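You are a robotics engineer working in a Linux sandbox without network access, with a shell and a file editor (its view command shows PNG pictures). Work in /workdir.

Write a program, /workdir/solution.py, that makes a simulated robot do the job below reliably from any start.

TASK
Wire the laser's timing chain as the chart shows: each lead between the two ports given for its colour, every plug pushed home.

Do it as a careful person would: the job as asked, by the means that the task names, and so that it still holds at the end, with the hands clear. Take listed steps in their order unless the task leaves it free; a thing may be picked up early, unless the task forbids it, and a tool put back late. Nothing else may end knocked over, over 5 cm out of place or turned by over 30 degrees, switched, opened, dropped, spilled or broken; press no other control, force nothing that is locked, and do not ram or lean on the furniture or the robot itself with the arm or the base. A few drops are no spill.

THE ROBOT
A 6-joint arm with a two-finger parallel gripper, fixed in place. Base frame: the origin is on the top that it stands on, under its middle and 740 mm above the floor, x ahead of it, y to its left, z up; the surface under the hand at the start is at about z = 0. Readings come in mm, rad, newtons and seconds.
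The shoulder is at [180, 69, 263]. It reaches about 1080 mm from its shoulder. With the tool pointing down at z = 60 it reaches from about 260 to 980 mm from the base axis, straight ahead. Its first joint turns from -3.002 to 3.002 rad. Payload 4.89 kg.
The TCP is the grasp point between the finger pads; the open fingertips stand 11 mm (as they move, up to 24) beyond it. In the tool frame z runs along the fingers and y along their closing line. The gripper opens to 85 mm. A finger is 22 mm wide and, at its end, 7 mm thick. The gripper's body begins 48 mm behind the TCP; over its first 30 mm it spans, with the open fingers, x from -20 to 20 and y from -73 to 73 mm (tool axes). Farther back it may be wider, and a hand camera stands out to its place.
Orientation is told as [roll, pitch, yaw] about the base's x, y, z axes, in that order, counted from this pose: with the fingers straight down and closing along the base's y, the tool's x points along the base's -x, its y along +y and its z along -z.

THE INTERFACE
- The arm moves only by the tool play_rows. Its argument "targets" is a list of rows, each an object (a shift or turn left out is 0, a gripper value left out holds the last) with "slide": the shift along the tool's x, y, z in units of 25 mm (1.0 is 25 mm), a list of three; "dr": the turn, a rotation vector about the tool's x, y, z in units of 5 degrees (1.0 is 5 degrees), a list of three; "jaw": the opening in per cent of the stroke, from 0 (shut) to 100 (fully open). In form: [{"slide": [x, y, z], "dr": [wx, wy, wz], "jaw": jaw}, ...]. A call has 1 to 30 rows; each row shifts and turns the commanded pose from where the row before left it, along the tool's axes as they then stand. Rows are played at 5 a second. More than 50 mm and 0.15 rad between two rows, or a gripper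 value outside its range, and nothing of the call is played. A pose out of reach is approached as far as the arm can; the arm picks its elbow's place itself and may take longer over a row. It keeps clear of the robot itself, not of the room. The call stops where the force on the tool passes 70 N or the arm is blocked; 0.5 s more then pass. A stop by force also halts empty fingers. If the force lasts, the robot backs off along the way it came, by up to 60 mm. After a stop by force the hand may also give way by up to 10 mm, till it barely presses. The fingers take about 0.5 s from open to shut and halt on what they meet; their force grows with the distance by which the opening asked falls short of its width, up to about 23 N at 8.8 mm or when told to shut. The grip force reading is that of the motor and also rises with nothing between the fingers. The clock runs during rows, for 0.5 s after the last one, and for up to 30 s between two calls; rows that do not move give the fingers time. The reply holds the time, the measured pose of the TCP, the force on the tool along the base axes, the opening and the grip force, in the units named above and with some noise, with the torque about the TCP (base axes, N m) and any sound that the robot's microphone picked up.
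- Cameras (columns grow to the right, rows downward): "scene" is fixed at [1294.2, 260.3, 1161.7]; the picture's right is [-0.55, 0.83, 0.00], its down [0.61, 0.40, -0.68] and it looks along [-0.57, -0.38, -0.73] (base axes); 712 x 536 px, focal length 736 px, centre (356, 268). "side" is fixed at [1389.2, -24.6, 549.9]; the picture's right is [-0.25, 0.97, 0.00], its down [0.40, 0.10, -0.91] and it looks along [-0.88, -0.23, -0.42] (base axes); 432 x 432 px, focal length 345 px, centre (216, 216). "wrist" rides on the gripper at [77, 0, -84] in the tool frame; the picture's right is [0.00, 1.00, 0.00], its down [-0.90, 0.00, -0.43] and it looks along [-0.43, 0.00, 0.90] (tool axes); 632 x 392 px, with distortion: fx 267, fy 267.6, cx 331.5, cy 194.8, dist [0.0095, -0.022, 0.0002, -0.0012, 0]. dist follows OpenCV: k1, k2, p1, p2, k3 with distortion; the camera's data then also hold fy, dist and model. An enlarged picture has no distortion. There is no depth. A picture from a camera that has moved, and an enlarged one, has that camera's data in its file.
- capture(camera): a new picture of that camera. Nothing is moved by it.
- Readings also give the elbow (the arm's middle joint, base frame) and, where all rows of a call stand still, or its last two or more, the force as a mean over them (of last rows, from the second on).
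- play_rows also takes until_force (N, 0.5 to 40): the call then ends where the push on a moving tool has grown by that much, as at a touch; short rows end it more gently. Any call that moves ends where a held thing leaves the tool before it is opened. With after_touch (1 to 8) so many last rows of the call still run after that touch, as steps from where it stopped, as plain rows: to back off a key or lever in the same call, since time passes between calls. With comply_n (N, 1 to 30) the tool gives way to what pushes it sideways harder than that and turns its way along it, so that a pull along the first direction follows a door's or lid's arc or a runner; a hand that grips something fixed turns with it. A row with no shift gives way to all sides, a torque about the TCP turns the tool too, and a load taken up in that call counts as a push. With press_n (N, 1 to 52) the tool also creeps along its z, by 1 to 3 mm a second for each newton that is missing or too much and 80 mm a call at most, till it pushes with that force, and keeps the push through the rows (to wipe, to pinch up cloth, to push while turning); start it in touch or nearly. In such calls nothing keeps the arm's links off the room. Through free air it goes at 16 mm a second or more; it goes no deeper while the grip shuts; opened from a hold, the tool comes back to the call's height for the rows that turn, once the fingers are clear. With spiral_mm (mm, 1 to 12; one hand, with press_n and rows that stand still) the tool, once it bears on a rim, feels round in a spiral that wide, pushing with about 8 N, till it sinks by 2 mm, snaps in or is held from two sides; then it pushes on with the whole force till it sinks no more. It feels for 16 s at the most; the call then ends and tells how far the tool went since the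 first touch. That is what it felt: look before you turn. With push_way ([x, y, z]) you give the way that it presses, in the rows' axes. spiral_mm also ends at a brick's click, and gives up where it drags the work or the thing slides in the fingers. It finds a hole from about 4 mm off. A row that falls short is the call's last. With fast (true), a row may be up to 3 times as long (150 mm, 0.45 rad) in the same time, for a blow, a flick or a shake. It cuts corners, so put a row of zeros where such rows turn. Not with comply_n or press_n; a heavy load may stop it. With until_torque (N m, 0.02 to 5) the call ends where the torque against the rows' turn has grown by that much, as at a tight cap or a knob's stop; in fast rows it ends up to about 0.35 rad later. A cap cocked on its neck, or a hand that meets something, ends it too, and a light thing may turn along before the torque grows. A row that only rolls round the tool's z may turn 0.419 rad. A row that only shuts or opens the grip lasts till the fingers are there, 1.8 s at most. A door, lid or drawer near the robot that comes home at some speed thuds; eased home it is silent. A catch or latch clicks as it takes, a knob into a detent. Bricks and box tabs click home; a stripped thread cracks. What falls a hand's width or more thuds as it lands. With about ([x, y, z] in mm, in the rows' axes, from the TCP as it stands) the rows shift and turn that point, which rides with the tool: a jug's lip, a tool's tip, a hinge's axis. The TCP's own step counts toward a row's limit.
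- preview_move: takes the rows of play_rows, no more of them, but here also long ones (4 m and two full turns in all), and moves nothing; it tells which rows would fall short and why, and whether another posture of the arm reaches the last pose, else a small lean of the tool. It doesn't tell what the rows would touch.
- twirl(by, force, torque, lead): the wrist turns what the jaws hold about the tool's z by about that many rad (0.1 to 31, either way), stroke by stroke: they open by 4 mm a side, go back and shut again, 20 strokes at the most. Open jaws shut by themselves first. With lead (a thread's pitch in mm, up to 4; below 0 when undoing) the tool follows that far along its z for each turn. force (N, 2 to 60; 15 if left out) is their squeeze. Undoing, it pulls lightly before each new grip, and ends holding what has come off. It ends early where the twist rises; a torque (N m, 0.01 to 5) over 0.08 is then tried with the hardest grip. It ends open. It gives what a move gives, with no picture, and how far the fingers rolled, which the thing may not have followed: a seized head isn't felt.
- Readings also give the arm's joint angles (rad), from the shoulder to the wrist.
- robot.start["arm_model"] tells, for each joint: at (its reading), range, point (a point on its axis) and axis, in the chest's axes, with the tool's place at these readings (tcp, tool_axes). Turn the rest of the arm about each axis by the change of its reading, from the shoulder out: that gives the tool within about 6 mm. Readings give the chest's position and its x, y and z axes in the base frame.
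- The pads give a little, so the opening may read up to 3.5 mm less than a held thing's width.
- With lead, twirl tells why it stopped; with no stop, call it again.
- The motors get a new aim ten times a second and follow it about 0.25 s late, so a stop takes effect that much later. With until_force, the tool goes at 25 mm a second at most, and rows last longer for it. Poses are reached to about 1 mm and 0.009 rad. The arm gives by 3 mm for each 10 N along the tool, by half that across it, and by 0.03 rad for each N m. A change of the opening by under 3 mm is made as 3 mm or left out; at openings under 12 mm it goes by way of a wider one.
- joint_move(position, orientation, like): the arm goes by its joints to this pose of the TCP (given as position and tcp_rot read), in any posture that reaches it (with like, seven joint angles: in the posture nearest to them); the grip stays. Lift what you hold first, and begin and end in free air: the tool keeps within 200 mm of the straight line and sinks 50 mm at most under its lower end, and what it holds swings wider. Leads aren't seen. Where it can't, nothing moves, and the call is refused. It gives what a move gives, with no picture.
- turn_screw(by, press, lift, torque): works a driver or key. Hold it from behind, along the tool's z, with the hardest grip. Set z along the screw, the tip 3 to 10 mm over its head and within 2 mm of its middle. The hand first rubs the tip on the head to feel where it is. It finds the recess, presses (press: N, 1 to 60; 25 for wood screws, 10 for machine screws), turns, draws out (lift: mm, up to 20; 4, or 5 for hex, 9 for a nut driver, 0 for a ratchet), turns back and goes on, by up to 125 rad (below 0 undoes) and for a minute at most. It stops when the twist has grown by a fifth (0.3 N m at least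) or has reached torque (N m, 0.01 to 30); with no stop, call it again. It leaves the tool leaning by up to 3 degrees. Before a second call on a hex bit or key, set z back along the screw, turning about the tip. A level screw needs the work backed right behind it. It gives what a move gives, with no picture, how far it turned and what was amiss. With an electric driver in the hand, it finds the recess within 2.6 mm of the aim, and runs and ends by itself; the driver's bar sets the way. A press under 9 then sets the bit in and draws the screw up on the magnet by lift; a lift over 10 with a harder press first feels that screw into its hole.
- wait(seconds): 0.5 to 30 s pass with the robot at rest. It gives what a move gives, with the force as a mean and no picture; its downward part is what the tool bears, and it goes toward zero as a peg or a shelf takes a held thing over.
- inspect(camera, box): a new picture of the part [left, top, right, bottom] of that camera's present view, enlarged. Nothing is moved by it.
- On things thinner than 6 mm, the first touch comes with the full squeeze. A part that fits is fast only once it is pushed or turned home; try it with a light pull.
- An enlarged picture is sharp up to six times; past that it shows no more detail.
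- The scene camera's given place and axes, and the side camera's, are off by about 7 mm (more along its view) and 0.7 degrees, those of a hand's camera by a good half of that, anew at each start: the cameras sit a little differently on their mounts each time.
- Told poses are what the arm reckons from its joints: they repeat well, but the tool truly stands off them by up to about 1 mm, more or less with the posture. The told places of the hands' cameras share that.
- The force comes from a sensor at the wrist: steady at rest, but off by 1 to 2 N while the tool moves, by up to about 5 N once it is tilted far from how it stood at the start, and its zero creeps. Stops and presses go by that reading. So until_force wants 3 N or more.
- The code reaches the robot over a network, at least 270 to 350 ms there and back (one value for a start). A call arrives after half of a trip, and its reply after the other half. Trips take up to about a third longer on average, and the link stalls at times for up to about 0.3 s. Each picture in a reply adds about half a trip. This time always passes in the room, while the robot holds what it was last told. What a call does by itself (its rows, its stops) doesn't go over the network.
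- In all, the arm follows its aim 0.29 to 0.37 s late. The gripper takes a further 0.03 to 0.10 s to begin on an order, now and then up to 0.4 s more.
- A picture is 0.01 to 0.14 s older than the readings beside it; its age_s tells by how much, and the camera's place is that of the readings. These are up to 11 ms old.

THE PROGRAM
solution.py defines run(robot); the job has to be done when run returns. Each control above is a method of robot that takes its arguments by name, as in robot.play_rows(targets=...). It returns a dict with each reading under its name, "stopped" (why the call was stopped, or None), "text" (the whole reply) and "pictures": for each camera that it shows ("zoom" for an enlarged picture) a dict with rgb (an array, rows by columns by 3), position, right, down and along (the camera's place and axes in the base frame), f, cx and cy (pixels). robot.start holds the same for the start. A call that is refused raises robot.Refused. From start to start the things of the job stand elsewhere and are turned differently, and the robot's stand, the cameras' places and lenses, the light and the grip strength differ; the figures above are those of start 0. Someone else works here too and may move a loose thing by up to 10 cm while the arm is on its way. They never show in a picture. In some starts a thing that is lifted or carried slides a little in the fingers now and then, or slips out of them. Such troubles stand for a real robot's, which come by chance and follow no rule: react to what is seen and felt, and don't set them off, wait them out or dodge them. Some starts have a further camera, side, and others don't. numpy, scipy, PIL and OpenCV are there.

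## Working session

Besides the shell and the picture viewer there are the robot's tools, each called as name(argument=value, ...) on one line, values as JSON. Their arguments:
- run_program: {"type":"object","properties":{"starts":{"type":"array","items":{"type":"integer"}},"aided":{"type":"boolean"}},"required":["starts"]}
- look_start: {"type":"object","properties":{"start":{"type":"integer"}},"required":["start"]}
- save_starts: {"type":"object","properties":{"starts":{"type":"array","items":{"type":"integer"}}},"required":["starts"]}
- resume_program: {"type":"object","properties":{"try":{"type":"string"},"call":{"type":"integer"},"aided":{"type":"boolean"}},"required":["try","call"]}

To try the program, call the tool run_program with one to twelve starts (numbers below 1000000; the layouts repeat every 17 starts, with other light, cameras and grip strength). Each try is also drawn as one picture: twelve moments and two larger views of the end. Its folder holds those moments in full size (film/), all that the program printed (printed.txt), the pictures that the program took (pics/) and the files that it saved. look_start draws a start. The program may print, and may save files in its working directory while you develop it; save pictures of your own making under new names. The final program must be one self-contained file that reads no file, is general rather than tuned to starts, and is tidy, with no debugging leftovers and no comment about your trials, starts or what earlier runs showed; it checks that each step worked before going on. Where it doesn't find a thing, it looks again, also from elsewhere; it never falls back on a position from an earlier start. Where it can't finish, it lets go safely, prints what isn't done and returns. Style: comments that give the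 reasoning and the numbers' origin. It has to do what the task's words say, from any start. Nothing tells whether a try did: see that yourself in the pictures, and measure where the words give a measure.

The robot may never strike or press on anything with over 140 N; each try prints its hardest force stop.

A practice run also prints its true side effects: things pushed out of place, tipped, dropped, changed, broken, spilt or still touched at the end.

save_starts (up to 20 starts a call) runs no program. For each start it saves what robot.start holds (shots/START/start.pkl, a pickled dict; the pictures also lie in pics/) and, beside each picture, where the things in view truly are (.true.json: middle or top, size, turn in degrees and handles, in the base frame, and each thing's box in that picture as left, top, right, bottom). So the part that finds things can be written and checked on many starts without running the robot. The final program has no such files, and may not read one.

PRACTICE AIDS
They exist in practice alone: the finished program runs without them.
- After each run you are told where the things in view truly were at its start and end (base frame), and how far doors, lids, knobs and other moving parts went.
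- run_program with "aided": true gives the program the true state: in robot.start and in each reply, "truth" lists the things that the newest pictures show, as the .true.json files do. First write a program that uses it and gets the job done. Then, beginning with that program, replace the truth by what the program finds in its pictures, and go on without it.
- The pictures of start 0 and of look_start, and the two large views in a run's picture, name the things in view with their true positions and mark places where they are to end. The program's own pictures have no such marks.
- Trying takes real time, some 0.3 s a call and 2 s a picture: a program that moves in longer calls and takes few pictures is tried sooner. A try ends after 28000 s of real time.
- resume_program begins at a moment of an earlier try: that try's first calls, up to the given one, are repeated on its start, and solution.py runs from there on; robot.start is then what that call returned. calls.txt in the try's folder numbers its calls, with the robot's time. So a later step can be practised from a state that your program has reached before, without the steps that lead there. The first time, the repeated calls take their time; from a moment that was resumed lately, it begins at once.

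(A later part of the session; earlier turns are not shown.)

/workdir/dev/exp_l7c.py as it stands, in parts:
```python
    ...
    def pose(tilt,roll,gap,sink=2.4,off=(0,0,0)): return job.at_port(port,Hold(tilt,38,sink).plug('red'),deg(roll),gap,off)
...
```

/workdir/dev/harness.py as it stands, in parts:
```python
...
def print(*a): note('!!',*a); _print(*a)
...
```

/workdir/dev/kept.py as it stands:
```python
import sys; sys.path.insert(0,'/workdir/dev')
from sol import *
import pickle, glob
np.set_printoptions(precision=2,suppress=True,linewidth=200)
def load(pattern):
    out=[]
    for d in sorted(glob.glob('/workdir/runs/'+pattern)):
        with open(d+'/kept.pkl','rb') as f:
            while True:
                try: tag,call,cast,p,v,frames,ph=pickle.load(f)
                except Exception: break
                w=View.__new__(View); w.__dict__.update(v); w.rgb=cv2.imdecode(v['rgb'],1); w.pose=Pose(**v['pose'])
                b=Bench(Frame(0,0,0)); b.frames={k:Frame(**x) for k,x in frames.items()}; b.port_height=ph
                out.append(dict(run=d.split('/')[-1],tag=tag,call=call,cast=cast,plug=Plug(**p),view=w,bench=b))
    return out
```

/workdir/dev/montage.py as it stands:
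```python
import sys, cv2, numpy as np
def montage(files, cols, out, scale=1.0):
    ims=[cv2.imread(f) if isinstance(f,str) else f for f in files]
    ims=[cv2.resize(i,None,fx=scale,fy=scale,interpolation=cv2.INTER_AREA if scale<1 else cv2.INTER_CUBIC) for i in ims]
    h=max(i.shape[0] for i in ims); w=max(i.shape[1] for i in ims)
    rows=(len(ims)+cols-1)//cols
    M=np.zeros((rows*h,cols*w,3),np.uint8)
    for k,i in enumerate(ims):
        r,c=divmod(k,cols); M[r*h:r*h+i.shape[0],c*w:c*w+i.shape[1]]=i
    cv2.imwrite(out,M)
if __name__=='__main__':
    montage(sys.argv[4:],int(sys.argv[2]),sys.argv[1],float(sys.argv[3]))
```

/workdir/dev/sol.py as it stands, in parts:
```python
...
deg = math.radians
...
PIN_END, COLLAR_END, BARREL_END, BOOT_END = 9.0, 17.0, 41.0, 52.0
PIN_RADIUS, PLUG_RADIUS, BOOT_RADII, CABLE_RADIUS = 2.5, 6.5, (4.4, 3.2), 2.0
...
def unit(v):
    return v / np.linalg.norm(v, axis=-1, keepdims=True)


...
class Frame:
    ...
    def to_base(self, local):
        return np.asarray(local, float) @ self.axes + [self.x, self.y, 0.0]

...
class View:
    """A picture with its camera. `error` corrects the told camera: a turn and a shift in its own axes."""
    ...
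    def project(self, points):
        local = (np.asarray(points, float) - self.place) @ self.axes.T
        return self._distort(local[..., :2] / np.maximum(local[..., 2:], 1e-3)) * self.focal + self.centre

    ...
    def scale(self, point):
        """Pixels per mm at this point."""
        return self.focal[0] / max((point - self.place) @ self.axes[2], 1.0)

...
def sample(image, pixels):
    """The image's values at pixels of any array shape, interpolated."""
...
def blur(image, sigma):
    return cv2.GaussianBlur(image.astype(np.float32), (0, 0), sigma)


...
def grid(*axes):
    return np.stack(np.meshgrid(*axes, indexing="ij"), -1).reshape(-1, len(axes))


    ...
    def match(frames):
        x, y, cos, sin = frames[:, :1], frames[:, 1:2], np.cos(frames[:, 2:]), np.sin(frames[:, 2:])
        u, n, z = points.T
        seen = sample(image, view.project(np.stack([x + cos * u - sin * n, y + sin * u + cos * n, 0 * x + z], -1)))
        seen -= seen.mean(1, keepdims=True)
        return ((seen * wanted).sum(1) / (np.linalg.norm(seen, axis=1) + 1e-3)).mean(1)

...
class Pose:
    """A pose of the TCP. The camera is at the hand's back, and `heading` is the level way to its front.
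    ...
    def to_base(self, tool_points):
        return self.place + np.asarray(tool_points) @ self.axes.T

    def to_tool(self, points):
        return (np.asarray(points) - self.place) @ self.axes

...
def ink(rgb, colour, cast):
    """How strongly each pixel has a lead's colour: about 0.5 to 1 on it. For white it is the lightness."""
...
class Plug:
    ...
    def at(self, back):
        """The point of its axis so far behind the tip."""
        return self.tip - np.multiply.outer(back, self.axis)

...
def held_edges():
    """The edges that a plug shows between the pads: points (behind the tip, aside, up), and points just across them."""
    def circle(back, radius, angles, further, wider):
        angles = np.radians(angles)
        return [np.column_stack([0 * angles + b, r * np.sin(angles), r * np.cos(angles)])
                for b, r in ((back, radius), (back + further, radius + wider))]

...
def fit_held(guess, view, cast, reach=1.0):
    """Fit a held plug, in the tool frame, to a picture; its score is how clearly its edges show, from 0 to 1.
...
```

View /workdir/dev/m1.png

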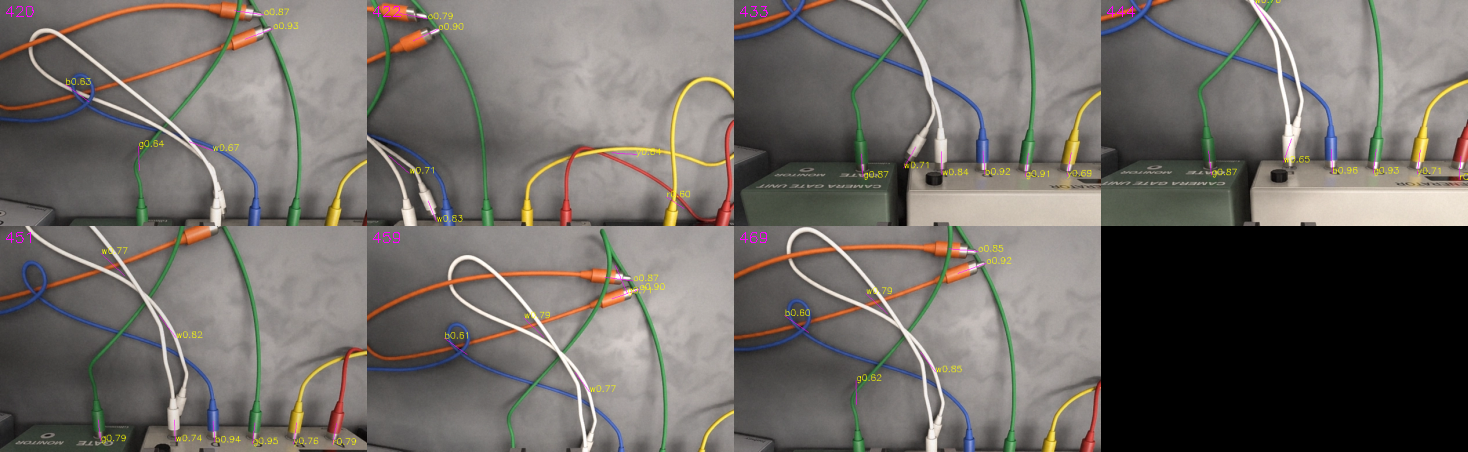

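```bash
cd /workdir/dev; python3 logs.py 035_start58 422 440 | cut -c1-220; echo; awk '/white CH 2/{f=1} f' /workdir/runs/035_start70/notes.txt | head -16 | cut -c1-250; echo;  awk '/white CH 2/{f=1} f' /workdir/runs/035_start53/notes.txt | head -24 | cut -c1-200
```

```text
422 inspect {'camera': 'wrist', 'box': [150, 0, 512, 225]}
423 play_rows 6 {} t 836.5 [430.2, -215.1, 67.2] [0.005, -0.264, -1.534] F [0.5, -0.9, 0.6] w 38.8  {}
424 play_rows 1 {'until_force': 6.0} t 839.5 [430.2, -214.8, 28.0] [0.004, -0.264, -1.534] F [0.6, -0.8, 2.5] w 38.8 stopped in row 1: the force on the tool changed by as much a {'stopped in row 1': "the force on the too
425 play_rows 1 {} t 841.0 [431.4, -215.6, 29.5] [0.003, -0.267, -1.534] F [5.4, -2.8, 4.5] w 2.9  {}
426 play_rows 1 {} t 842.1 [430.0, -214.8, 31.5] [-0.004, -0.264, -1.532] F [2.4, -2.0, 0.5] w 2.9  {}
427 play_rows 23 {'until_force': 6.0} t 844.6 [429.9, -215.7, 60.1] [0.004, -0.255, -1.532] F [2.6, -3.4, -1.3] w 2.9 stopped in row 3: the force on the tool changed by as much a {'stopped in row 3': "the force on the to
428 play_rows 21 {'until_force': 6.0} t 846.2 [430.1, -215.8, 64.0] [0.003, -0.258, -1.534] F [2.5, -2.2, -4.8] w 2.9 stopped in row 2: the force on the tool changed by as much a {'stopped in row 2': "the force on the to
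429 play_rows 5 {'until_force': 6.0} t 847.6 [430.4, -214.6, 63.3] [-0.003, -0.262, -1.531] F [3.1, -5.4, -3.2] w 2.9 stopped in row 1: the force on the tool changed by as much a {'stopped in row 1': "the force on the to
430 play_rows 1 {} t 850.0 [430.5, -215.8, 62.5] [-0.003, -0.26, -1.531] F [1.1, -0.2, 0.1] w 18.8  {}
431 play_rows 6 {} t 852.2 [428.8, -197.2, 125.7] [-0.003, -0.262, -1.531] F [0.6, -0.6, 0.2] w 18.8  {}
432 play_rows 4 {} t 854.4 [427.4, -290.6, 230.1] [0.002, 0.073, -1.574] F [-0.3, -0.6, -0.7] w 18.8  {}
433 inspect {'camera': 'wrist', 'box': [150, 0, 512, 225]}
434 play_rows 5 {} t 858.7 [426.9, -181.4, 67.0] [0.0, -0.26, -1.008] F [0.3, -1.3, -0.1] w 14.8  {}
435 play_rows 1 {'until_force': 6.0} t 861.3 [425.2, -181.5, 27.0] [0.001, -0.26, -1.011] F [0.2, -0.8, 0.5] w 14.8  {}
436 play_rows 1 {} t 862.8 [425.2, -181.4, 26.9] [0.001, -0.26, -1.011] F [0.4, -0.8, 0.3] w 2.9  {}
437 play_rows 1 {} t 863.9 [425.4, -181.5, 30.4] [0.001, -0.26, -1.011] F [0.5, -0.8, -0.1] w 2.9  {}
438 play_rows 17 {'until_force': 6.0} t 867.0 [426.5, -182.4, 73.5] [0.001, -0.258, -1.011] F [1.4, -4.0, -1.6] w 2.9 stopped in row 4: the force on the tool changed by as much a {'stopped in row 4': "the force on the to
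439 play_rows 14 {'until_force': 6.0} t 868.6 [426.8, -183.1, 78.9] [0.002, -0.265, -1.012] F [1.9, -5.3, -2.7] w 2.9 stopped in row 2: the force on the tool changed by as much a {'stopped in row 2': "the force on the to

[265] == white CH 2 [-15. 369.] 108 0.91 
[269]   measured [478.1  14.5   6.8] 0.6 2 [1.   1.   0.88 1.   0.92 1.   1.  ]
[272]   hold Hold(tilt=8, back=44, sink=5.5) 0 0
[283]   held [  1.4   0.  -11.1] 25.0 0.44 12.8 38.4
[289]   sits CH 2 [-0.8 -2.6  0.1] [0.   0.09 0.54 0.   0.   0.   0.  ]
[289]   sits CH 2 [-0.1 11.9  2.5] [0.   0.   0.77 0.   0.   0.   0.  ]
[291]   sits CH 2 [-0.9 -2.4  0.1] [0.   0.09 0.54 0.   0.   0.   0.  ]
[291]   sits CH 2 [-0.   6.   0.3] [0.09 0.18 0.   0.   0.   0.   0.  ]
[291] !! white lead to CH 2: the port can't be reached with the plug held so
[297] == white CH 2 [-185.  108.] -51 0.85 
[298]   laying [-152.  135.   25.] to [-175.  222.   27.] -28 1 skew 0 r 2.0 set()
[308] == white CH 2 [-219.  216.] -99 0.83 
[312]   measured [ 276.7 -138.6    6.9] 0.9 2 [1.   1.   1.   1.   0.92 0.93 0.79]
[315]   hold Hold(tilt=8, back=44, sink=5.5) 0 0
[321] !! white lead to CH 2: the lead is caught
[327] == white CH 2 [-185.  108.] -51 0.8 

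[261] == white CH 2 [-36. 352.] 111 0.88 
[265]   measured [458.7  -1.8   5.7] 1.6 2 [1.   1.   0.81 1.   0.92 0.93 1.  ]
[270]   hold Hold(tilt=20, back=38, sink=5.5) 0 0
[288] !! white lead to CH 2: the lead is caught
[293] == white CH 2 [-129.  122.] -9 0.83 
[297]   measured [ 366.1 -231.5    7. ] -1.0 2 [1.   1.   1.   1.   0.88 0.5  0.64]
[302]   hold Hold(tilt=20, back=38, sink=5.5) 0 0
[313]   held [ 0.   0.5 -0.7] 1.5 0.54 12.8 24.7
[313]   ports [[0.4, -0.0, -0.2]]
[314]   start [2.1 8.6 0.2] [ 0.4  3.  -0.2] 0.0 [0.1 4.2] None True
[342]   push False 8.6/0 6.9/-0 4.9/-0 3.4/-0 2.1/-0 2.1/-0 2.1/-0 2.1/-0 2.1/-0 2.1/0 2.1/-0 2.1/0 2.1/-0 2.1/-0 2.1/-0 2.1/-0 2.1/-0 2.1/0 2.1/-0 2.1/-0 2.1/-0 2.1/0 2.1/-0 2.1/0 2.1/0 2.1/-0 2.1/-0
[345]   held [0. 0. 0.] 0.0 0.55 12.8 25.0
[346]   start [1.7 2.8 0.3] [ 0.4  3.  -0.2] 0.0 [0.1 4.2] None False
[374]   push False 2.8/0 2.8/-0 2.8/-0 2.8/-0 2.8/-0 2.8/-0 2.8/-0 2.8/-0 2.8/-0 2.8/-0 2.8/-0 2.8/-0 2.8/-0 2.8/-0 2.8/-0 2.8/-0 2.8/-0 2.8/-0 2.8/-0 2.8/-0 2.8/-0 2.8/-0 2.8/-0 2.8/-0 2.8/-0 2.8/-0 
[377]   held [-0.1  0.  -0.1] 0.0 0.54 12.8 24.7
[378]   start [2.1 4.4 0.1] [ 0.4  3.  -0.2] 0.0 [0.2 4.5] None False
[406]   push False 4.4/0 4.4/0 4.4/-0 4.4/-0 4.4/-0 4.4/0 4.4/-0 4.4/0 4.4/-0 4.4/-0 4.4/0 4.4/-0 4.4/-0 4.4/-0 4.4/-0 4.4/-0 4.4/0 4.4/0 4.4/0 4.4/0 4.4/-0 4.4/-0 4.4/-0 4.4/0 4.4/-0 4.4/0 4.4/0 4.4/
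[409]   held [-0.   0.1  0. ] -0.0 0.52 12.8 24.4
[410]   start [ 1.9  5.4 -0.1] [ 0.4  3.  -0.2] 0.0 [0.2 4.1] None True
[438]   push False 5.4/0 5.4/0 5.4/-0 5.4/-0 5.4/0 5.4/0 5.4/0 5.4/-0 5.4/-0 5.4/0 5.4/0 5.4/0 5.4/-0 5.4/0 5.4/0 5.4/0 5.4/0 5.4/0 5.4/0 5.4/-0 5.4/0 5.4/0 5.4/0 5.4/0 5.4/0 5.4/0 5.4/0 5.4/0 [-0.  0
[441]   held [-0.1  0.   0.1] -0.4 0.54 12.8 24.6
[442]   start [ 1.7  6.3 -0. ] [ 0.4  3.  -0.2] 0.0 [3.  3.8] None True
[470]   push False 6.3/0 6.3/-0 6.3/-0 6.3/-0 6.3/-0 6.3/0 6.3/-0 6.3/-0 6.3/-0 6.3/-0 6.3/-0 6.3/-0 6.3/0 6.3/0 6.3/0 6.3/0 6.3/-0 6.3/0 6.3/-0 6.3/-0 6.3/-0 6.3/0 6.3/0 6.3/-0 6.3/-0 6.3/-0 6.3/-0 6
[473]   held [ 0.3  0.  -0.2] 0.0 0.54 12.8 24.5
```

```bash
cd /workdir/dev; cat > t34.py <<'E'
"""overlay of fit_held: t34.py run:call ..."""
from kept import *
from montage import montage
import sol
def draw(im,v,p,col,s):
    e,_=held_edges(); up=np.cross([0,-1,0],p.axis)
    P=p.tip-np.outer(e[:,0],p.axis)+np.outer(e[:,1],[0,1,0])+np.outer(e[:,2],up)
    for q in v.project(v.pose.to_base(P)): cv2.circle(im,tuple(np.round(q*s).astype(int)),1,col,-1)
    q=v.project(v.pose.to_base(p.tip)); cv2.circle(im,tuple(np.round(q*s).astype(int)),4,col,1)
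if __name__=='__main__':
  ims=[]
  for a in sys.argv[1:]:
    run,c=a.split(':'); k=min((k for k in load(run) if k['tag']=='before'),key=lambda k:abs(k['call']-int(c)))
    v=k['view']; f=fit_held(k['plug'],v,k['cast']); im=cv2.resize(v.rgb[...,::-1],None,fx=1.6,fy=1.6); raw=im.copy()
    draw(im,v,k['plug'],(0,255,0),1.6); draw(im,v,f,(255,0,255),1.6); print(a,k['call'],(f.tip-k['plug'].tip).round(1),round(math.degrees(math.asin(f.axis[2])-math.asin(k['plug'].axis[2])),1),f.score)
    ims+= [raw[:520,380:620],im[:520,380:620]]
  montage(ims,6,'m1.png')
E
python3 t34.py 035_start58:324 035_start70:283 035_start58:402
```

```text
035_start58:324 324 [-0.3 -1.  10.8] 24.2 0.4251482
035_start70:283 283 [ 0.1  0.  11.2] 25.0 0.44428667
035_start58:402 402 [-0.2 -1.2  0.8] 1.1 0.5633019
```

View /workdir/dev/m1.png

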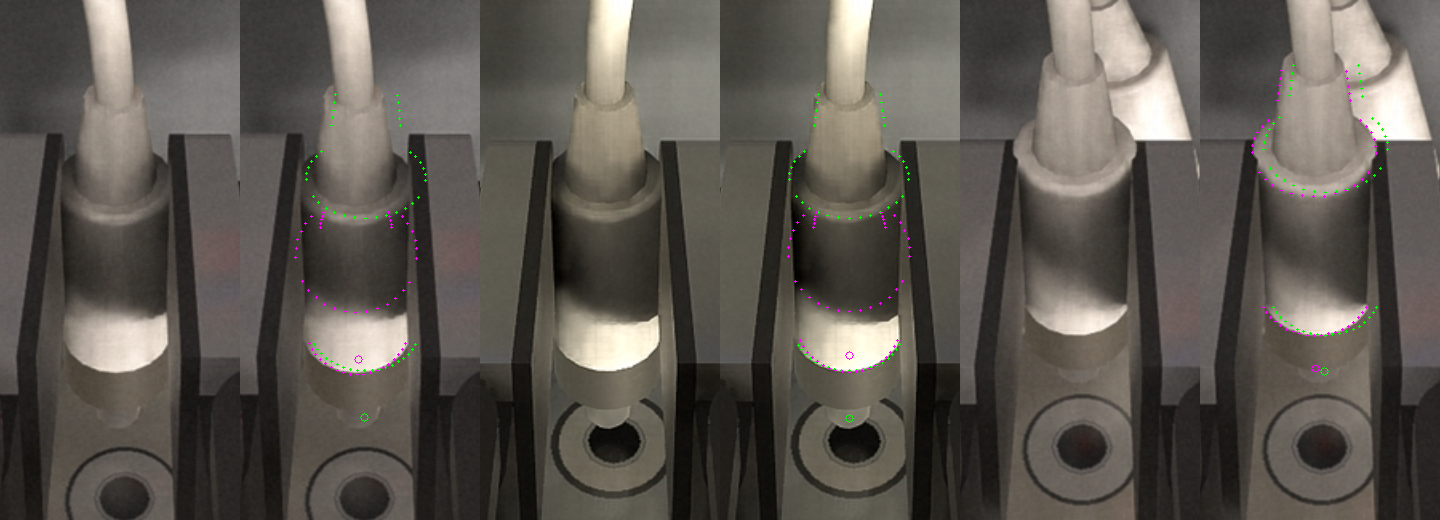

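```bash
cd /workdir/dev; cat > t35.py <<'E'
"""dataset of held pictures with the logged fit and whether the next push went home"""
from kept import *
import re, os, time
out=[]
for d in sorted(glob.glob('/workdir/runs/0[23]*')):
    if not os.path.exists(d+'/kept.pkl') or int(d.split('/')[-1][:3])<22: continue
    notes=[(int(m[1]),m[2]) for l in open(d+'/notes.txt') if (m:=re.match(r'\[(\d+)\] +(.*)',l))]
    with open(d+'/kept.pkl','rb') as f:
        while True:
            try: tag,call,cast,p,v,frames,ph=pickle.load(f)
            except Exception: break
            if tag!='before': continue
            i=next((i for i,(c,t) in enumerate(notes) if c==call and t.startswith('held')),None)
            if i is None: continue
            nums=[float(x) for x in re.findall(r'-?\d+\.?\d*',notes[i][1])]
            nxt=next((t for c,t in notes[i+1:] if t.startswith(('push','held','!!'))),'')
            out.append(dict(run=d.split('/')[-1],call=call,cast=cast,p=p,v=v,old=nums,ok=nxt.startswith('push True'),nxt=nxt[:10]))
pickle.dump(out,open('t35.pkl','wb')); print(len(out),sum(o['ok'] for o in out))
for o in out:
    if abs(o['old'][3])>7 or o['old'][4]<0.42 and 'start39' not in o['run']: print(o['run'],o['call'],o['p']['colour'],o['old'][:5],o['nxt'],round(math.degrees(math.asin(o['p']['axis'][2]))))
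E
python3 t35.py
```

```text
743 641
023_start2 556 white [-0.2, 0.8, -9.7, 23.1, 0.46] !! white l 8
024_start7 320 white [1.1, 1.0, -3.1, 8.4, 0.44] held [ 0.9 12
024_start7 323 white [0.9, -0.2, 2.3, -7.8, 0.46] push True  21
025_start11 254 yellow [0.9, -0.2, -3.4, 11.3, 0.44] held [-1.7 35
025_start11 256 yellow [-1.7, 0.0, -6.9, 17.5, 0.43] push False 46
025_start11 274 yellow [-1.0, 0.2, -13.6, 12.9, 0.35] !! yellow  64
027_start176 219 orange [2.1, 0.9, 12.1, -11.0, 0.35] !! orange  20
027_start180 212 orange [-8.6, 0.4, -16.5, 24.2, 0.46] !! orange  20
027_start180 425 white [0.5, 0.4, -0.6, 2.1, 0.41] push True  14
030_start361 351 white [0.3, 0.8, -0.6, 1.7, 0.39] push True  12
030_start412 346 blue [2.2, 0.4, -3.7, 10.2, 0.5] held [ 6.4 8
035_start1007 89 yellow [-0.2, 0.0, -3.8, 7.3, 0.51] held [0.1  4
035_start1007 266 blue [1.4, -0.1, -3.0, 7.7, 0.47] held [0.   4
035_start39 45 orange [1.6, 1.2, -10.5, 26.1, 0.31] !! orange  20
035_start39 70 orange [1.6, 1.2, -7.8, 20.2, 0.3] !! orange  20
035_start39 91 orange [2.1, 1.1, -9.7, 25.0, 0.31] !! orange  20
035_start39 143 blue [0.6, 1.2, -8.5, 21.2, 0.26] !! blue le 27
035_start39 164 blue [1.1, 1.2, -7.8, 20.2, 0.23] !! blue le 27
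035_start39 185 blue [1.4, 1.1, -10.1, 24.9, 0.24] !! blue le 20
035_start39 206 blue [1.4, 1.1, -10.4, 25.7, 0.27] !! blue le 20
035_start39 227 blue [0.7, 1.2, -11.0, 26.1, 0.26] !! blue le 20
035_start39 248 blue [2.2, 1.1, -8.9, 23.4, 0.25] !! blue le 20
035_start39 269 blue [1.5, 1.2, -8.8, 22.0, 0.24] !! blue le 20
035_start39 336 orange [1.1, 1.3, -9.0, 22.1, 0.3] !! orange  20
035_start39 357 orange [2.4, 1.2, -8.4, 22.9, 0.31] !! orange  20
035_start39 380 orange [-2.0, 1.3, 10.4, -20.8, 0.31] !! orange  20
035_start39 416 green [2.4, 1.2, -9.8, 25.4, 0.24] !! green l 20
035_start39 440 orange [2.1, 1.1, -9.6, 24.6, 0.3] !! orange  20
035_start39 461 green [1.0, 1.4, -8.1, 21.2, 0.22] !! green l 27
035_start39 496 green [1.4, 1.3, -8.6, 21.6, 0.24] !! green l 20
035_start39 541 green [2.4, 1.2, -9.9, 25.7, 0.24] !! green l 20
035_start39 563 orange [1.0, 1.2, -8.9, 22.7, 0.29] !! orange  20
035_start39 602 white [0.8, 1.0, -9.3, 22.4, 0.25] !! white l 20
035_start39 623 white [1.0, 1.2, -9.7, 23.6, 0.26] !! white l 20
035_start39 698 white [1.2, 1.3, -10.2, 24.9, 0.26] !! white l 20
035_start39 744 white [2.0, 1.2, -8.5, 22.5, 0.26] !! white l 20
035_start39 865 white [1.6, 1.1, -8.5, 21.8, 0.26] !! white l 20
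035_start39 904 green [1.6, 1.3, -9.0, 22.7, 0.24] !! green l 20
035_start39 949 orange [1.0, 1.2, -9.4, 22.7, 0.29] !! orange  20
035_start39 989 green [2.3, 1.0, -9.3, 24.3, 0.25] !! green l 20
035_start39 1011 green [1.9, 1.3, -7.5, 21.3, 0.22] !! green l 27
035_start39 1033 green [1.4, 1.1, -8.9, 22.4, 0.24] !! green l 20
035_start39 1055 green [1.7, 1.1, -8.7, 22.4, 0.23] !! green l 20
035_start39 1162 blue [2.5, 1.2, -8.9, 23.9, 0.24] !! blue le 20
035_start39 1183 blue [2.1, 1.0, -8.4, 22.0, 0.24] !! blue le 20
035_start39 1226 red [2.9, 1.0, -7.7, 21.6, 0.26] !! red lea 20
035_start39 1283 red [1.9, 1.1, -9.9, 25.0, 0.27] !! red lea 20
035_start58 201 blue [0.2, -1.4, -0.9, 2.4, 0.4] push False 17
035_start58 209 blue [-0.0, 0.0, 0.3, -0.5, 0.4] push False 19
035_start58 324 white [1.8, -1.0, -10.6, 24.2, 0.43] held [ 0.8 8
035_start58 326 white [0.8, 0.2, -4.9, 14.7, 0.41] push False 32
035_start58 341 white [0.1, -0.1, -2.4, 9.1, 0.37] push False 47
035_start58 355 white [0.0, 0.1, -0.1, 0.0, 0.37] push False 56
035_start58 367 white [-0.0, -0.2, 0.2, -0.4, 0.37] push False 56
035_start58 378 white [0.2, -0.2, 2.8, -9.4, 0.35] !! white l 56
035_start70 283 white [1.4, 0.0, -11.1, 25.0, 0.44] !! white l 8
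035_start70 382 white [1.8, 0.1, -10.4, 23.8, 0.45] !! white l 8
035_start70 419 white [1.9, -0.1, -10.8, 24.6, 0.44] !! white l 8
035_start70 456 white [2.2, 0.0, -10.9, 25.0, 0.44] !! white l 8
035_start70 495 white [3.1, 0.1, -10.6, 24.9, 0.43] !! white l 8
035_start70 534 white [1.9, 0.0, -10.6, 24.2, 0.44] !! white l 8
035_start72 90 yellow [0.5, -0.4, -3.4, 7.3, 0.53] held [-0.  4
```

```bash
cd /workdir/dev; cat > t36.py <<'E'
from kept import *
import time
from multiprocessing import Pool
D=pickle.load(open('t35.pkl','rb'))
def mk(o):
    w=View.__new__(View); w.__dict__.update(o['v']); w.rgb=cv2.imdecode(o['v']['rgb'],1); w.pose=Pose(**o['v']['pose']); return w,Plug(**o['p'])
def edges2(extra):
    def circle(back, radius, angles, further, wider):
        angles = np.radians(angles)
        return [np.column_stack([0 * angles + b, r * np.sin(angles), r * np.cos(angles)]) for b, r in ((back, radius), (back + further, radius + wider))]
    flank = np.linspace(85, 130, 6)
    parts = [circle(COLLAR_END, PLUG_RADIUS, np.linspace(-65, 65, 19), -0.1, 0.1),
             circle(BARREL_END - 0.5, PLUG_RADIUS - 0.12, np.linspace(-60, 60, 13), -0.1, 0.1),
             circle(BARREL_END - 0.5, PLUG_RADIUS - 0.12, np.append(flank, -flank), 0, 0.1)]
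    parts += [circle(back, np.interp(back, [BARREL_END, BOOT_END], BOOT_RADII) - 0.1, np.array([-90, 90]), 0, 0.1) for back in np.linspace(47.5, 51.5, 5)]
    if 'c' in extra: parts += [circle(back, CABLE_RADIUS, np.array([-90, 90]), 0, 0.1) for back in (53,54,55)]
    if 'e' in extra: parts += [circle(BOOT_END-0.1, BOOT_RADII[1]-0.1, np.linspace(-60,60,5), -0.1, 0.1)]
    if 'b' in extra: parts += [circle(back, np.interp(back, [BARREL_END, BOOT_END], BOOT_RADII) - 0.1, np.array([-90, 90]), 0, 0.1) for back in np.linspace(42.5, 46.5, 4)]
    return [np.concatenate(points) for points in zip(*parts)]
def fit(guess, view, cast, extra='', half=0.35, hp=0, asides=3, pen=(0.002,0.012,0.005,0.003)):
    edges, across = edges2(extra)
    pivot = guess.at(30.0); tilt = math.asin(guess.axis[2])
    def frames(x):
        along, rise, swing, aside = np.atleast_2d(x).T
        axis = np.column_stack([-np.cos(tilt + swing), 0 * swing, np.sin(tilt + swing)])
        up = np.cross([0, -1, 0], axis)
        return pivot + axis * (30 + along[:, None]) + up * rise[:, None] + np.outer(aside, [0, 1, 0]), axis, up
    def pixels(x, points):
        tip, axis, up = (v[:, None] for v in frames(x))
        return view.project(view.pose.to_base(tip - axis * points[:, :1] + points[:, 1:2] * [0, 1, 0] + up * points[:, 2:]))
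    best = np.zeros(4); scale = view.scale(view.pose.to_base(pivot))
    sight = unit(pivot - view.pose.to_tool(view.place))
    sight = np.array([sight @ guess.axis, sight @ np.cross([0, -1, 0], guess.axis), 0, 0])
    ways = np.array([[-sight[1], sight[0], 0, 0], sight, [0, 0, deg(3), 0], [0, 0, 0, 1]]); margin=None
    for soft, counts, steps in ((0.5, (14, 3, 11, asides), (0.5, 2.5, 0.7, 0.7)), (0.25, (3, 4, 4, 2), (0.2, 1.0, 0.25, 0.25)), (0.15, (2, 4, 3, 2), (0.1, 0.4, 0.12, 0.1))):
        def im(s):
            rgb = blur(view.rgb, s * scale); return np.dstack([np.log(rgb + 12), ink(rgb, guess.colour, cast)])
        image = im(soft)
        if hp: image=image-cv2.GaussianBlur(image,(0,0),hp*soft*scale)
        trials = best + grid(*(np.arange(-count, count + 1) * step for count, step in zip(counts, steps))) @ ways
        normals = unit(pixels(best, across) - pixels(best, edges)) * soft * scale
        places = pixels(trials, edges)
        fall = sample(image, places - normals) - sample(image, places + normals)
        contrast = np.where(edges[:, 0] == COLLAR_END, 2 * np.maximum(fall[..., 3], 0), np.linalg.norm(fall[..., :3], axis=-1))
        clear = (contrast / (contrast + half)).mean(1)
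        total=clear - np.abs(trials @ np.linalg.inv(ways)) @ pen
        index = total.argmax(); best = trials[index]
        if margin is None:
            t,_,_=frames(trials); far=np.linalg.norm(t-t[index],axis=1)>7; margin=total[index]-total[far].max()
    tip, axis, _ = frames(best)
    d=(tip[0]-guess.tip)@np.array([guess.axis,[0,1,0],np.cross([0,-1,0],guess.axis)]).T
    return [*d,math.degrees(best[2]),clear[index],margin]
hard=[i for i,o in enumerate(D) if (o['run'],o['call']) in {('023_start2',556),('035_start58',324),('035_start70',283),('035_start70',419),('035_start70',495)}]
def one(a):
    i,kw=a; v,p=mk(D[i]); return fit(p,v,D[i]['cast'],**kw)
if __name__=='__main__':
    white=[i for i,o in enumerate(D) if o['ok'] and o['p']['colour']=='white'][::6]; rest=[i for i,o in enumerate(D) if o['ok'] and o['p']['colour']!='white'][::30]
    with Pool(2) as P:
      for kw in [dict(),dict(extra='c'),dict(extra='ceb'),dict(half=.15),dict(hp=2,half=.15),dict(hp=2,half=.08),dict(hp=2,half=.08,extra='ceb'),dict(hp=1.2,half=.04,extra='ceb'),dict(half=.15,extra='ceb')]:
        t=time.time(); print(kw)
        r=np.array(P.map(one,[(i,kw) for i in hard])); print('  hard swing',r[:,3],'score',r[:,4],'margin',r[:,5].round(3))
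        for name,I in (('white',white),('rest',rest)):
            r=np.array(P.map(one,[(i,kw) for i in I])); e=r[:,:4]-np.array([D[i]['old'][:4] for i in I])
            print('  ',name,len(I),'rms',np.sqrt((e**2).mean(0)),'max',np.abs(e).max(0),'score %.2f..%.2f'%(r[:,4].min(),np.median(r[:,4])),'margin %.3f..%.3f'%(r[:,5].min(),np.median(r[:,5])),'%.0fs'%(time.time()-t))
E
OMP_NUM_THREADS=1 python3 t36.py
```

```text
{}
  hard swing [22.74  0.96 24.96 24.6  24.93] score [0.45 0.52 0.44 0.44 0.43] margin [0.03 0.04 0.02 0.03 0.  ]
   white 18 rms [0.39 0.06 0.17 0.23] max [1.19 0.15 0.47 0.75] score 0.45..0.52 margin 0.042..0.087 4s
   rest 18 rms [0.33 0.06 0.13 0.2 ] max [1.   0.15 0.41 0.7 ] score 0.42..0.60 margin 0.047..0.109 8s
{'extra': 'c'}
  hard swing [22.74  1.11  0.39  1.35 -0.75] score [0.42 0.51 0.54 0.54 0.53] margin [0.   0.08 0.01 0.   0.04]
   white 18 rms [0.4  0.07 0.2  0.32] max [1.19 0.15 0.47 0.77] score 0.44..0.49 margin 0.059..0.101 4s
   rest 18 rms [0.52 0.31 0.18 0.28] max [1.69 1.3  0.41 0.7 ] score 0.37..0.58 margin 0.060..0.117 8s
{'extra': 'ceb'}
  hard swing [22.35  1.11 24.57 22.74 -1.5 ] score [0.4  0.46 0.37 0.37 0.48] margin [0.03 0.05 0.01 0.02 0.02]
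   white 18 rms [0.43 0.08 0.26 0.42] max [1.19 0.2  0.55 0.8 ] score 0.40..0.44 margin 0.025..0.069 5s
   rest 18 rms [0.39 0.37 0.32 0.53] max [1.   1.55 0.79 1.  ] score 0.34..0.52 margin 0.060..0.128 10s
{'half': 0.15}
  hard swing [23.13  1.5  24.6  24.6  -0.75] score [0.63 0.68 0.61 0.6  0.72] margin [0.03 0.04 0.01 0.02 0.01]
   white 18 rms [0.27 0.04 0.13 0.3 ] max [0.69 0.05 0.26 0.96] score 0.62..0.68 margin 0.043..0.087 4s
   rest 18 rms [0.34 0.09 0.16 0.24] max [1.   0.3  0.41 0.7 ] score 0.53..0.77 margin 0.042..0.102 8s
{'hp': 2, 'half': 0.15}
  hard swing [ 1.38  1.35  0.75  1.35 -0.6 ] score [0.54 0.5  0.54 0.59 0.56] margin [0.04 0.08 0.02 0.03 0.01]
   white 18 rms [0.53 0.08 0.24 0.26] max [1.37 0.25 0.59 0.4 ] score 0.37..0.49 margin 0.072..0.103 4s
   rest 18 rms [0.27 0.07 0.18 0.32] max [0.65 0.2  0.31 0.79] score 0.41..0.53 margin 0.077..0.128 8s
{'hp': 2, 'half': 0.08}
  hard swing [ 1.38  1.35  0.75  1.35 -0.6 ] score [0.66 0.63 0.66 0.7  0.67] margin [0.03 0.08 0.02 0.03 0.01]
   white 18 rms [0.62 0.1  0.28 0.32] max [2.04 0.3  0.85 0.74] score 0.48..0.60 margin 0.055..0.104 4s
   rest 18 rms [0.28 0.08 0.22 0.39] max [0.65 0.2  0.42 1.15] score 0.54..0.67 margin 0.079..0.125 8s
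{'hp': 2, 'half': 0.08, 'extra': 'ceb'}
  hard swing [ 1.71  1.47  1.11  1.74 -0.63] score [0.59 0.57 0.58 0.63 0.62] margin [0.03 0.09 0.02 0.02 0.02]
   white 18 rms [0.72 0.11 1.35 3.56] max [ 2.04  0.2   5.52 15.01] score 0.45..0.53 margin 0.028..0.098 5s
   rest 18 rms [0.43 0.07 0.27 0.41] max [1.15 0.15 0.6  1.33] score 0.48..0.60 margin 0.095..0.123 10s
{'hp': 1.2, 'half': 0.04, 'extra': 'ceb'}
  hard swing [ 1.71  1.5   1.14  1.35 -0.6 ] score [0.61 0.59 0.6  0.66 0.65] margin [0.06 0.11 0.05 0.05 0.07]
   white 18 rms [0.72 0.09 0.34 0.41] max [2.04 0.2  0.7  1.1 ] score 0.44..0.55 margin 0.028..0.098 6s
   rest 18 rms [0.5  0.12 0.33 0.33] max [1.48 0.3  0.58 0.8 ] score 0.51..0.61 margin 0.082..0.121 10s
{'half': 0.15, 'extra': 'ceb'}
  hard swing [22.35  1.5   0.39 23.46 -1.71] score [0.57 0.63 0.64 0.52 0.65] margin [0.03 0.05 0.01 0.01 0.03]
   white 18 rms [0.39 0.11 0.3  0.6 ] max [0.91 0.25 0.66 1.  ] score 0.54..0.61 margin 0.013..0.068 6s
   rest 18 rms [0.39 0.37 0.35 0.67] max [1.   1.55 0.79 1.12] score 0.49..0.69 margin 0.048..0.116 10s
```

```bash
cd /workdir/dev; cat > t37.py <<'E'
from t36 import *
real=[i for i,o in enumerate(D) if (o['run'],o['call']) in {('025_start11',254),('025_start11',256),('027_start176',219),('027_start180',212),('030_start412',346),('035_start1007',89),('035_start1007',266),('035_start72',90),('024_start7',320)}]
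s39=[i for i,o in enumerate(D) if o['run']=='035_start39'][::6]
white=[i for i,o in enumerate(D) if o['ok'] and o['p']['colour']=='white'][::3]; rest=[i for i,o in enumerate(D) if o['ok'] and o['p']['colour']!='white'][::15]
print('old real',[D[i]['old'][3] for i in real])
P2=(0.002,0.012,0.008,0.005)
with Pool(2) as P:
  for kw in [dict(hp=2,half=.15,pen=P2),dict(hp=2,half=.15,extra='c',pen=P2),dict(hp=1.2,half=.07,pen=P2),dict(hp=1.2,half=.07,extra='c',pen=P2),dict(hp=1.2,half=.12,extra='c',pen=P2)]:
        t=time.time(); print(kw)
        r=np.array(P.map(one,[(i,kw) for i in hard])); print('  hard swing',r[:,3],'score',r[:,4],'margin',r[:,5].round(3))
        r=np.array(P.map(one,[(i,kw) for i in real])); print('  real swing',r[:,3].round(0),'score',r[:,4],'margin',r[:,5].round(3))
        r=np.array(P.map(one,[(i,kw) for i in s39])); print('  39 aside',r[:,1].round(1),'swing',r[:,3].round(),'score',r[:,4])
        for name,I in (('white',white),('rest',rest)):
            r=np.array(P.map(one,[(i,kw) for i in I])); e=r[:,:4]-np.array([D[i]['old'][:4] for i in I])
            print('  ',name,len(I),'rms',np.sqrt((e**2).mean(0)),'max',np.abs(e).max(0),'score %.2f..%.2f'%(r[:,4].min(),np.median(r[:,4])),'margin %.3f..%.3f'%(r[:,5].min(),np.median(r[:,5])),[(D[i]['run'],D[i]['call'],D[i]['old'][1],x[1].round(1)) for i,x,y in zip(I,r,e) if abs(y[1])>.6])
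E
OMP_NUM_THREADS=1 python3 t37.py
```

```text
old real [8.4, 11.3, 17.5, -11.0, 24.2, 10.2, 7.3, 7.7, 7.3]
{'hp': 2, 'half': 0.15, 'pen': (0.002, 0.012, 0.008, 0.005)}
  hard swing [ 1.38  1.35  0.75  1.35 -0.6 ] score [0.54 0.5  0.54 0.59 0.56] margin [0.06 0.1  0.04 0.05 0.03]
  real swing [-1. -1.  8. -4. 25.  7.  7.  7.  7.] score [0.4  0.5  0.38 0.35 0.47 0.45 0.32 0.33 0.38] margin [0.13 0.03 0.03 0.05 0.09 0.05 0.1  0.15 0.14]
  39 aside [2.8 2.8 2.8 2.8 2.7 2.8 2.8] swing [-1. -2. -2. -2.  1.  2.  1.] score [0.47 0.53 0.44 0.45 0.41 0.41 0.41]
   white 35 rms [0.5  0.07 0.24 0.32] max [1.37 0.25 0.75 0.99] score 0.34..0.49 margin 0.065..0.095 []
   rest 36 rms [0.4  0.06 0.21 0.29] max [1.57 0.2  0.49 0.79] score 0.40..0.55 margin 0.073..0.128 []
{'hp': 2, 'half': 0.15, 'extra': 'c', 'pen': (0.002, 0.012, 0.008, 0.005)}
  hard swing [ 1.38  1.11  0.75  1.35 -0.96] score [0.52 0.48 0.53 0.57 0.54] margin [0.08 0.12 0.06 0.07 0.05]
  real swing [-1. -0.  3. -4. 25.  6.  7.  7.  7.] score [0.37 0.46 0.42 0.38 0.46 0.45 0.31 0.32 0.37] margin [0.12 0.03 0.03 0.06 0.07 0.05 0.1  0.15 0.13]
  39 aside [2.8 2.8 2.8 2.8 2.7 2.8 2.8] swing [-1. -2. -3. -2.  1.  2.  0.] score [0.47 0.52 0.45 0.45 0.39 0.38 0.42]
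   white 35 rms [0.5  0.08 0.26 0.33] max [1.37 0.2  0.59 0.77] score 0.31..0.47 margin 0.060..0.101 []
   rest 36 rms [0.37 0.06 0.2  0.36] max [1.03 0.1  0.46 1.15] score 0.38..0.54 margin 0.070..0.129 []
{'hp': 1.2, 'half': 0.07, 'pen': (0.002, 0.012, 0.008, 0.005)}
  hard swing [ 1.71  1.35  0.75  1.35 -0.6 ] score [0.56 0.54 0.58 0.63 0.61] margin [0.07 0.11 0.06 0.07 0.05]
  real swing [ -1.  -1.   8. -16.  25.   6.   8.   7.   7.] score [0.43 0.55 0.42 0.37 0.5  0.45 0.33 0.32 0.39] margin [0.12 0.04 0.06 0.01 0.1  0.07 0.11 0.14 0.13]
  39 aside [2.8 2.8 2.8 2.8 2.8 2.8 2.8] swing [-1. -2. -2. -2.  3.  2.  1.] score [0.48 0.54 0.45 0.47 0.46 0.43 0.43]
   white 35 rms [0.54 0.08 0.28 0.71] max [2.04 0.3  0.85 3.81] score 0.34..0.52 margin 0.057..0.104 []
   rest 36 rms [0.53 0.08 0.29 0.41] max [1.29 0.3  0.58 1.08] score 0.39..0.57 margin 0.067..0.126 []
{'hp': 1.2, 'half': 0.07, 'extra': 'c', 'pen': (0.002, 0.012, 0.008, 0.005)}
  hard swing [ 1.71  1.35  0.75  1.35 -0.6 ] score [0.54 0.52 0.57 0.61 0.59] margin [0.1  0.1  0.08 0.09 0.08]
  real swing [ 2. -2.  3. -5. 25.  7.  8.  7.  7.] score [0.39 0.52 0.48 0.41 0.5  0.46 0.31 0.32 0.39] margin [0.11 0.04 0.04 0.04 0.07 0.06 0.1  0.15 0.13]
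  39 aside [2.8 2.8 2.8 2.8 2.8 2.8 2.8] swing [-1. -2. -2. -2.  3.  1.  0.] score [0.48 0.53 0.45 0.47 0.43 0.4  0.44]
   white 35 rms [0.53 0.1  0.29 0.56] max [1.66 0.3  0.79 2.43] score 0.32..0.50 margin 0.057..0.105 []
   rest 36 rms [0.45 0.08 0.29 0.36] max [1.05 0.25 0.6  1.07] score 0.39..0.55 margin 0.073..0.123 []
{'hp': 1.2, 'half': 0.12, 'extra': 'c', 'pen': (0.002, 0.012, 0.008, 0.005)}
  hard swing [ 1.71  1.11  0.75  1.35 -0.75] score [0.43 0.41 0.46 0.5  0.48] margin [0.1  0.12 0.07 0.08 0.07]
  real swing [-1. -2.  4. -5. 25.  6.  8.  7.  7.] score [0.3  0.41 0.36 0.31 0.4  0.34 0.22 0.23 0.28] margin [0.11 0.03 0.03 0.04 0.06 0.06 0.1  0.15 0.14]
  39 aside [2.8 2.8 2.8 2.8 2.8 2.8 2.8] swing [-1. -2. -2. -2.  3.  1.  0.] score [0.37 0.41 0.34 0.35 0.33 0.3  0.33]
   white 35 rms [0.37 0.1  0.25 0.53] max [0.99 0.3  0.79 2.43] score 0.23..0.39 margin 0.046..0.108 []
   rest 36 rms [0.43 0.07 0.25 0.33] max [1.09 0.25 0.6  1.07] score 0.28..0.44 margin 0.074..0.129 []
```

```bash
cd /workdir/dev; cat > t38.py <<'E'
from t36 import *
from t34 import draw, montage
want=[('025_start11',256),('027_start176',219),('027_start180',212),('035_start1007',89),('035_start1007',266),('024_start7',320)]
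ims=[]
for w in want:
    o=next(o for o in D if (o['run'],o['call'])==w); v,p=mk(o); r=fit(p,v,o['cast'],hp=2,half=.15,extra='c',pen=(0.002,0.012,0.008,0.005)); print(w,np.round(r,2))
    t=math.asin(p.axis[2])+deg(r[3]); f=Plug(p.colour,p.tip+np.array(r[:3])@np.array([p.axis,[0,1,0],np.cross([0,-1,0],p.axis)]),np.array([-math.cos(t),0,math.sin(t)]))
    im=cv2.resize(v.rgb[...,::-1],None,fx=1.6,fy=1.6); draw(im,v,p,(0,255,0),1.6); draw(im,v,f,(255,0,255),1.6); ims.append(im[:560,380:620])
montage(ims,6,'m1.png')
E
python3 t38.py; grep -A4 -e '^\[89\]' -e '^\[266\]' /workdir/runs/035_start1007/notes.txt | cut -c1-150
```

```text
('025_start11', 256) [ 0.11 -0.25 -0.53  2.52  0.42  0.02]
('027_start176', 219) [ 3.72 -0.15  9.07 -4.32  0.38  0.06]
('027_start180', 212) [ -9.05   0.45 -16.34  24.6    0.46   0.07]
('035_start1007', 89) [-0.3  -0.1  -3.66  6.9   0.31  0.1 ]
('035_start1007', 266) [ 1.46 -0.2  -2.76  7.29  0.32  0.15]
('024_start7', 320) [ 0.3   1.15  0.87 -0.9   0.37  0.12]
[89]   held [-0.2  0.  -3.8] 7.3 0.51 12.4 30.1
[91]   held [0.1 0.1 0.3] -0.4 0.52 12.4 31.0
[91]   ports [[-0.1, -0.0, -0.1], [-0.0, -0.0, 0.0], [0.0, 0.0, -0.0]]
[92]   start [ 0.2  3.4 -0.3] [-0.  3. -0.] 0.0 [5. 5.] None False
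[104]   push True 3.4/0 1.1/0 0.2/-0 -1.7/2 -2.7/4 -3.5/6 -4.5/8 -5.5/11 -6.2/14 -9.8/10 -10.0/13 -10.1/16 [ 1. 16.  2.]
--
[266]   held [ 1.4 -0.1 -3. ] 7.7 0.47 12.8 30.8
[268]   held [0.  0.1 0. ] 0.0 0.51 12.8 30.6
[268]   ports [[-0.3, 0.0, -0.1]]
[269]   start [-0.2  2.7 -0.4] [-0.3  3.  -0.1] 0.0 [5. 5.] None False
[281]   push True 3.0/0 1.0/-0 0.1/0 -1.2/3 -2.1/5 -3.2/6 -4.0/9 -4.7/12 -5.5/15 -9.2/9 -9.2/12 -9.3/18 [-0. 18.  3.]
```

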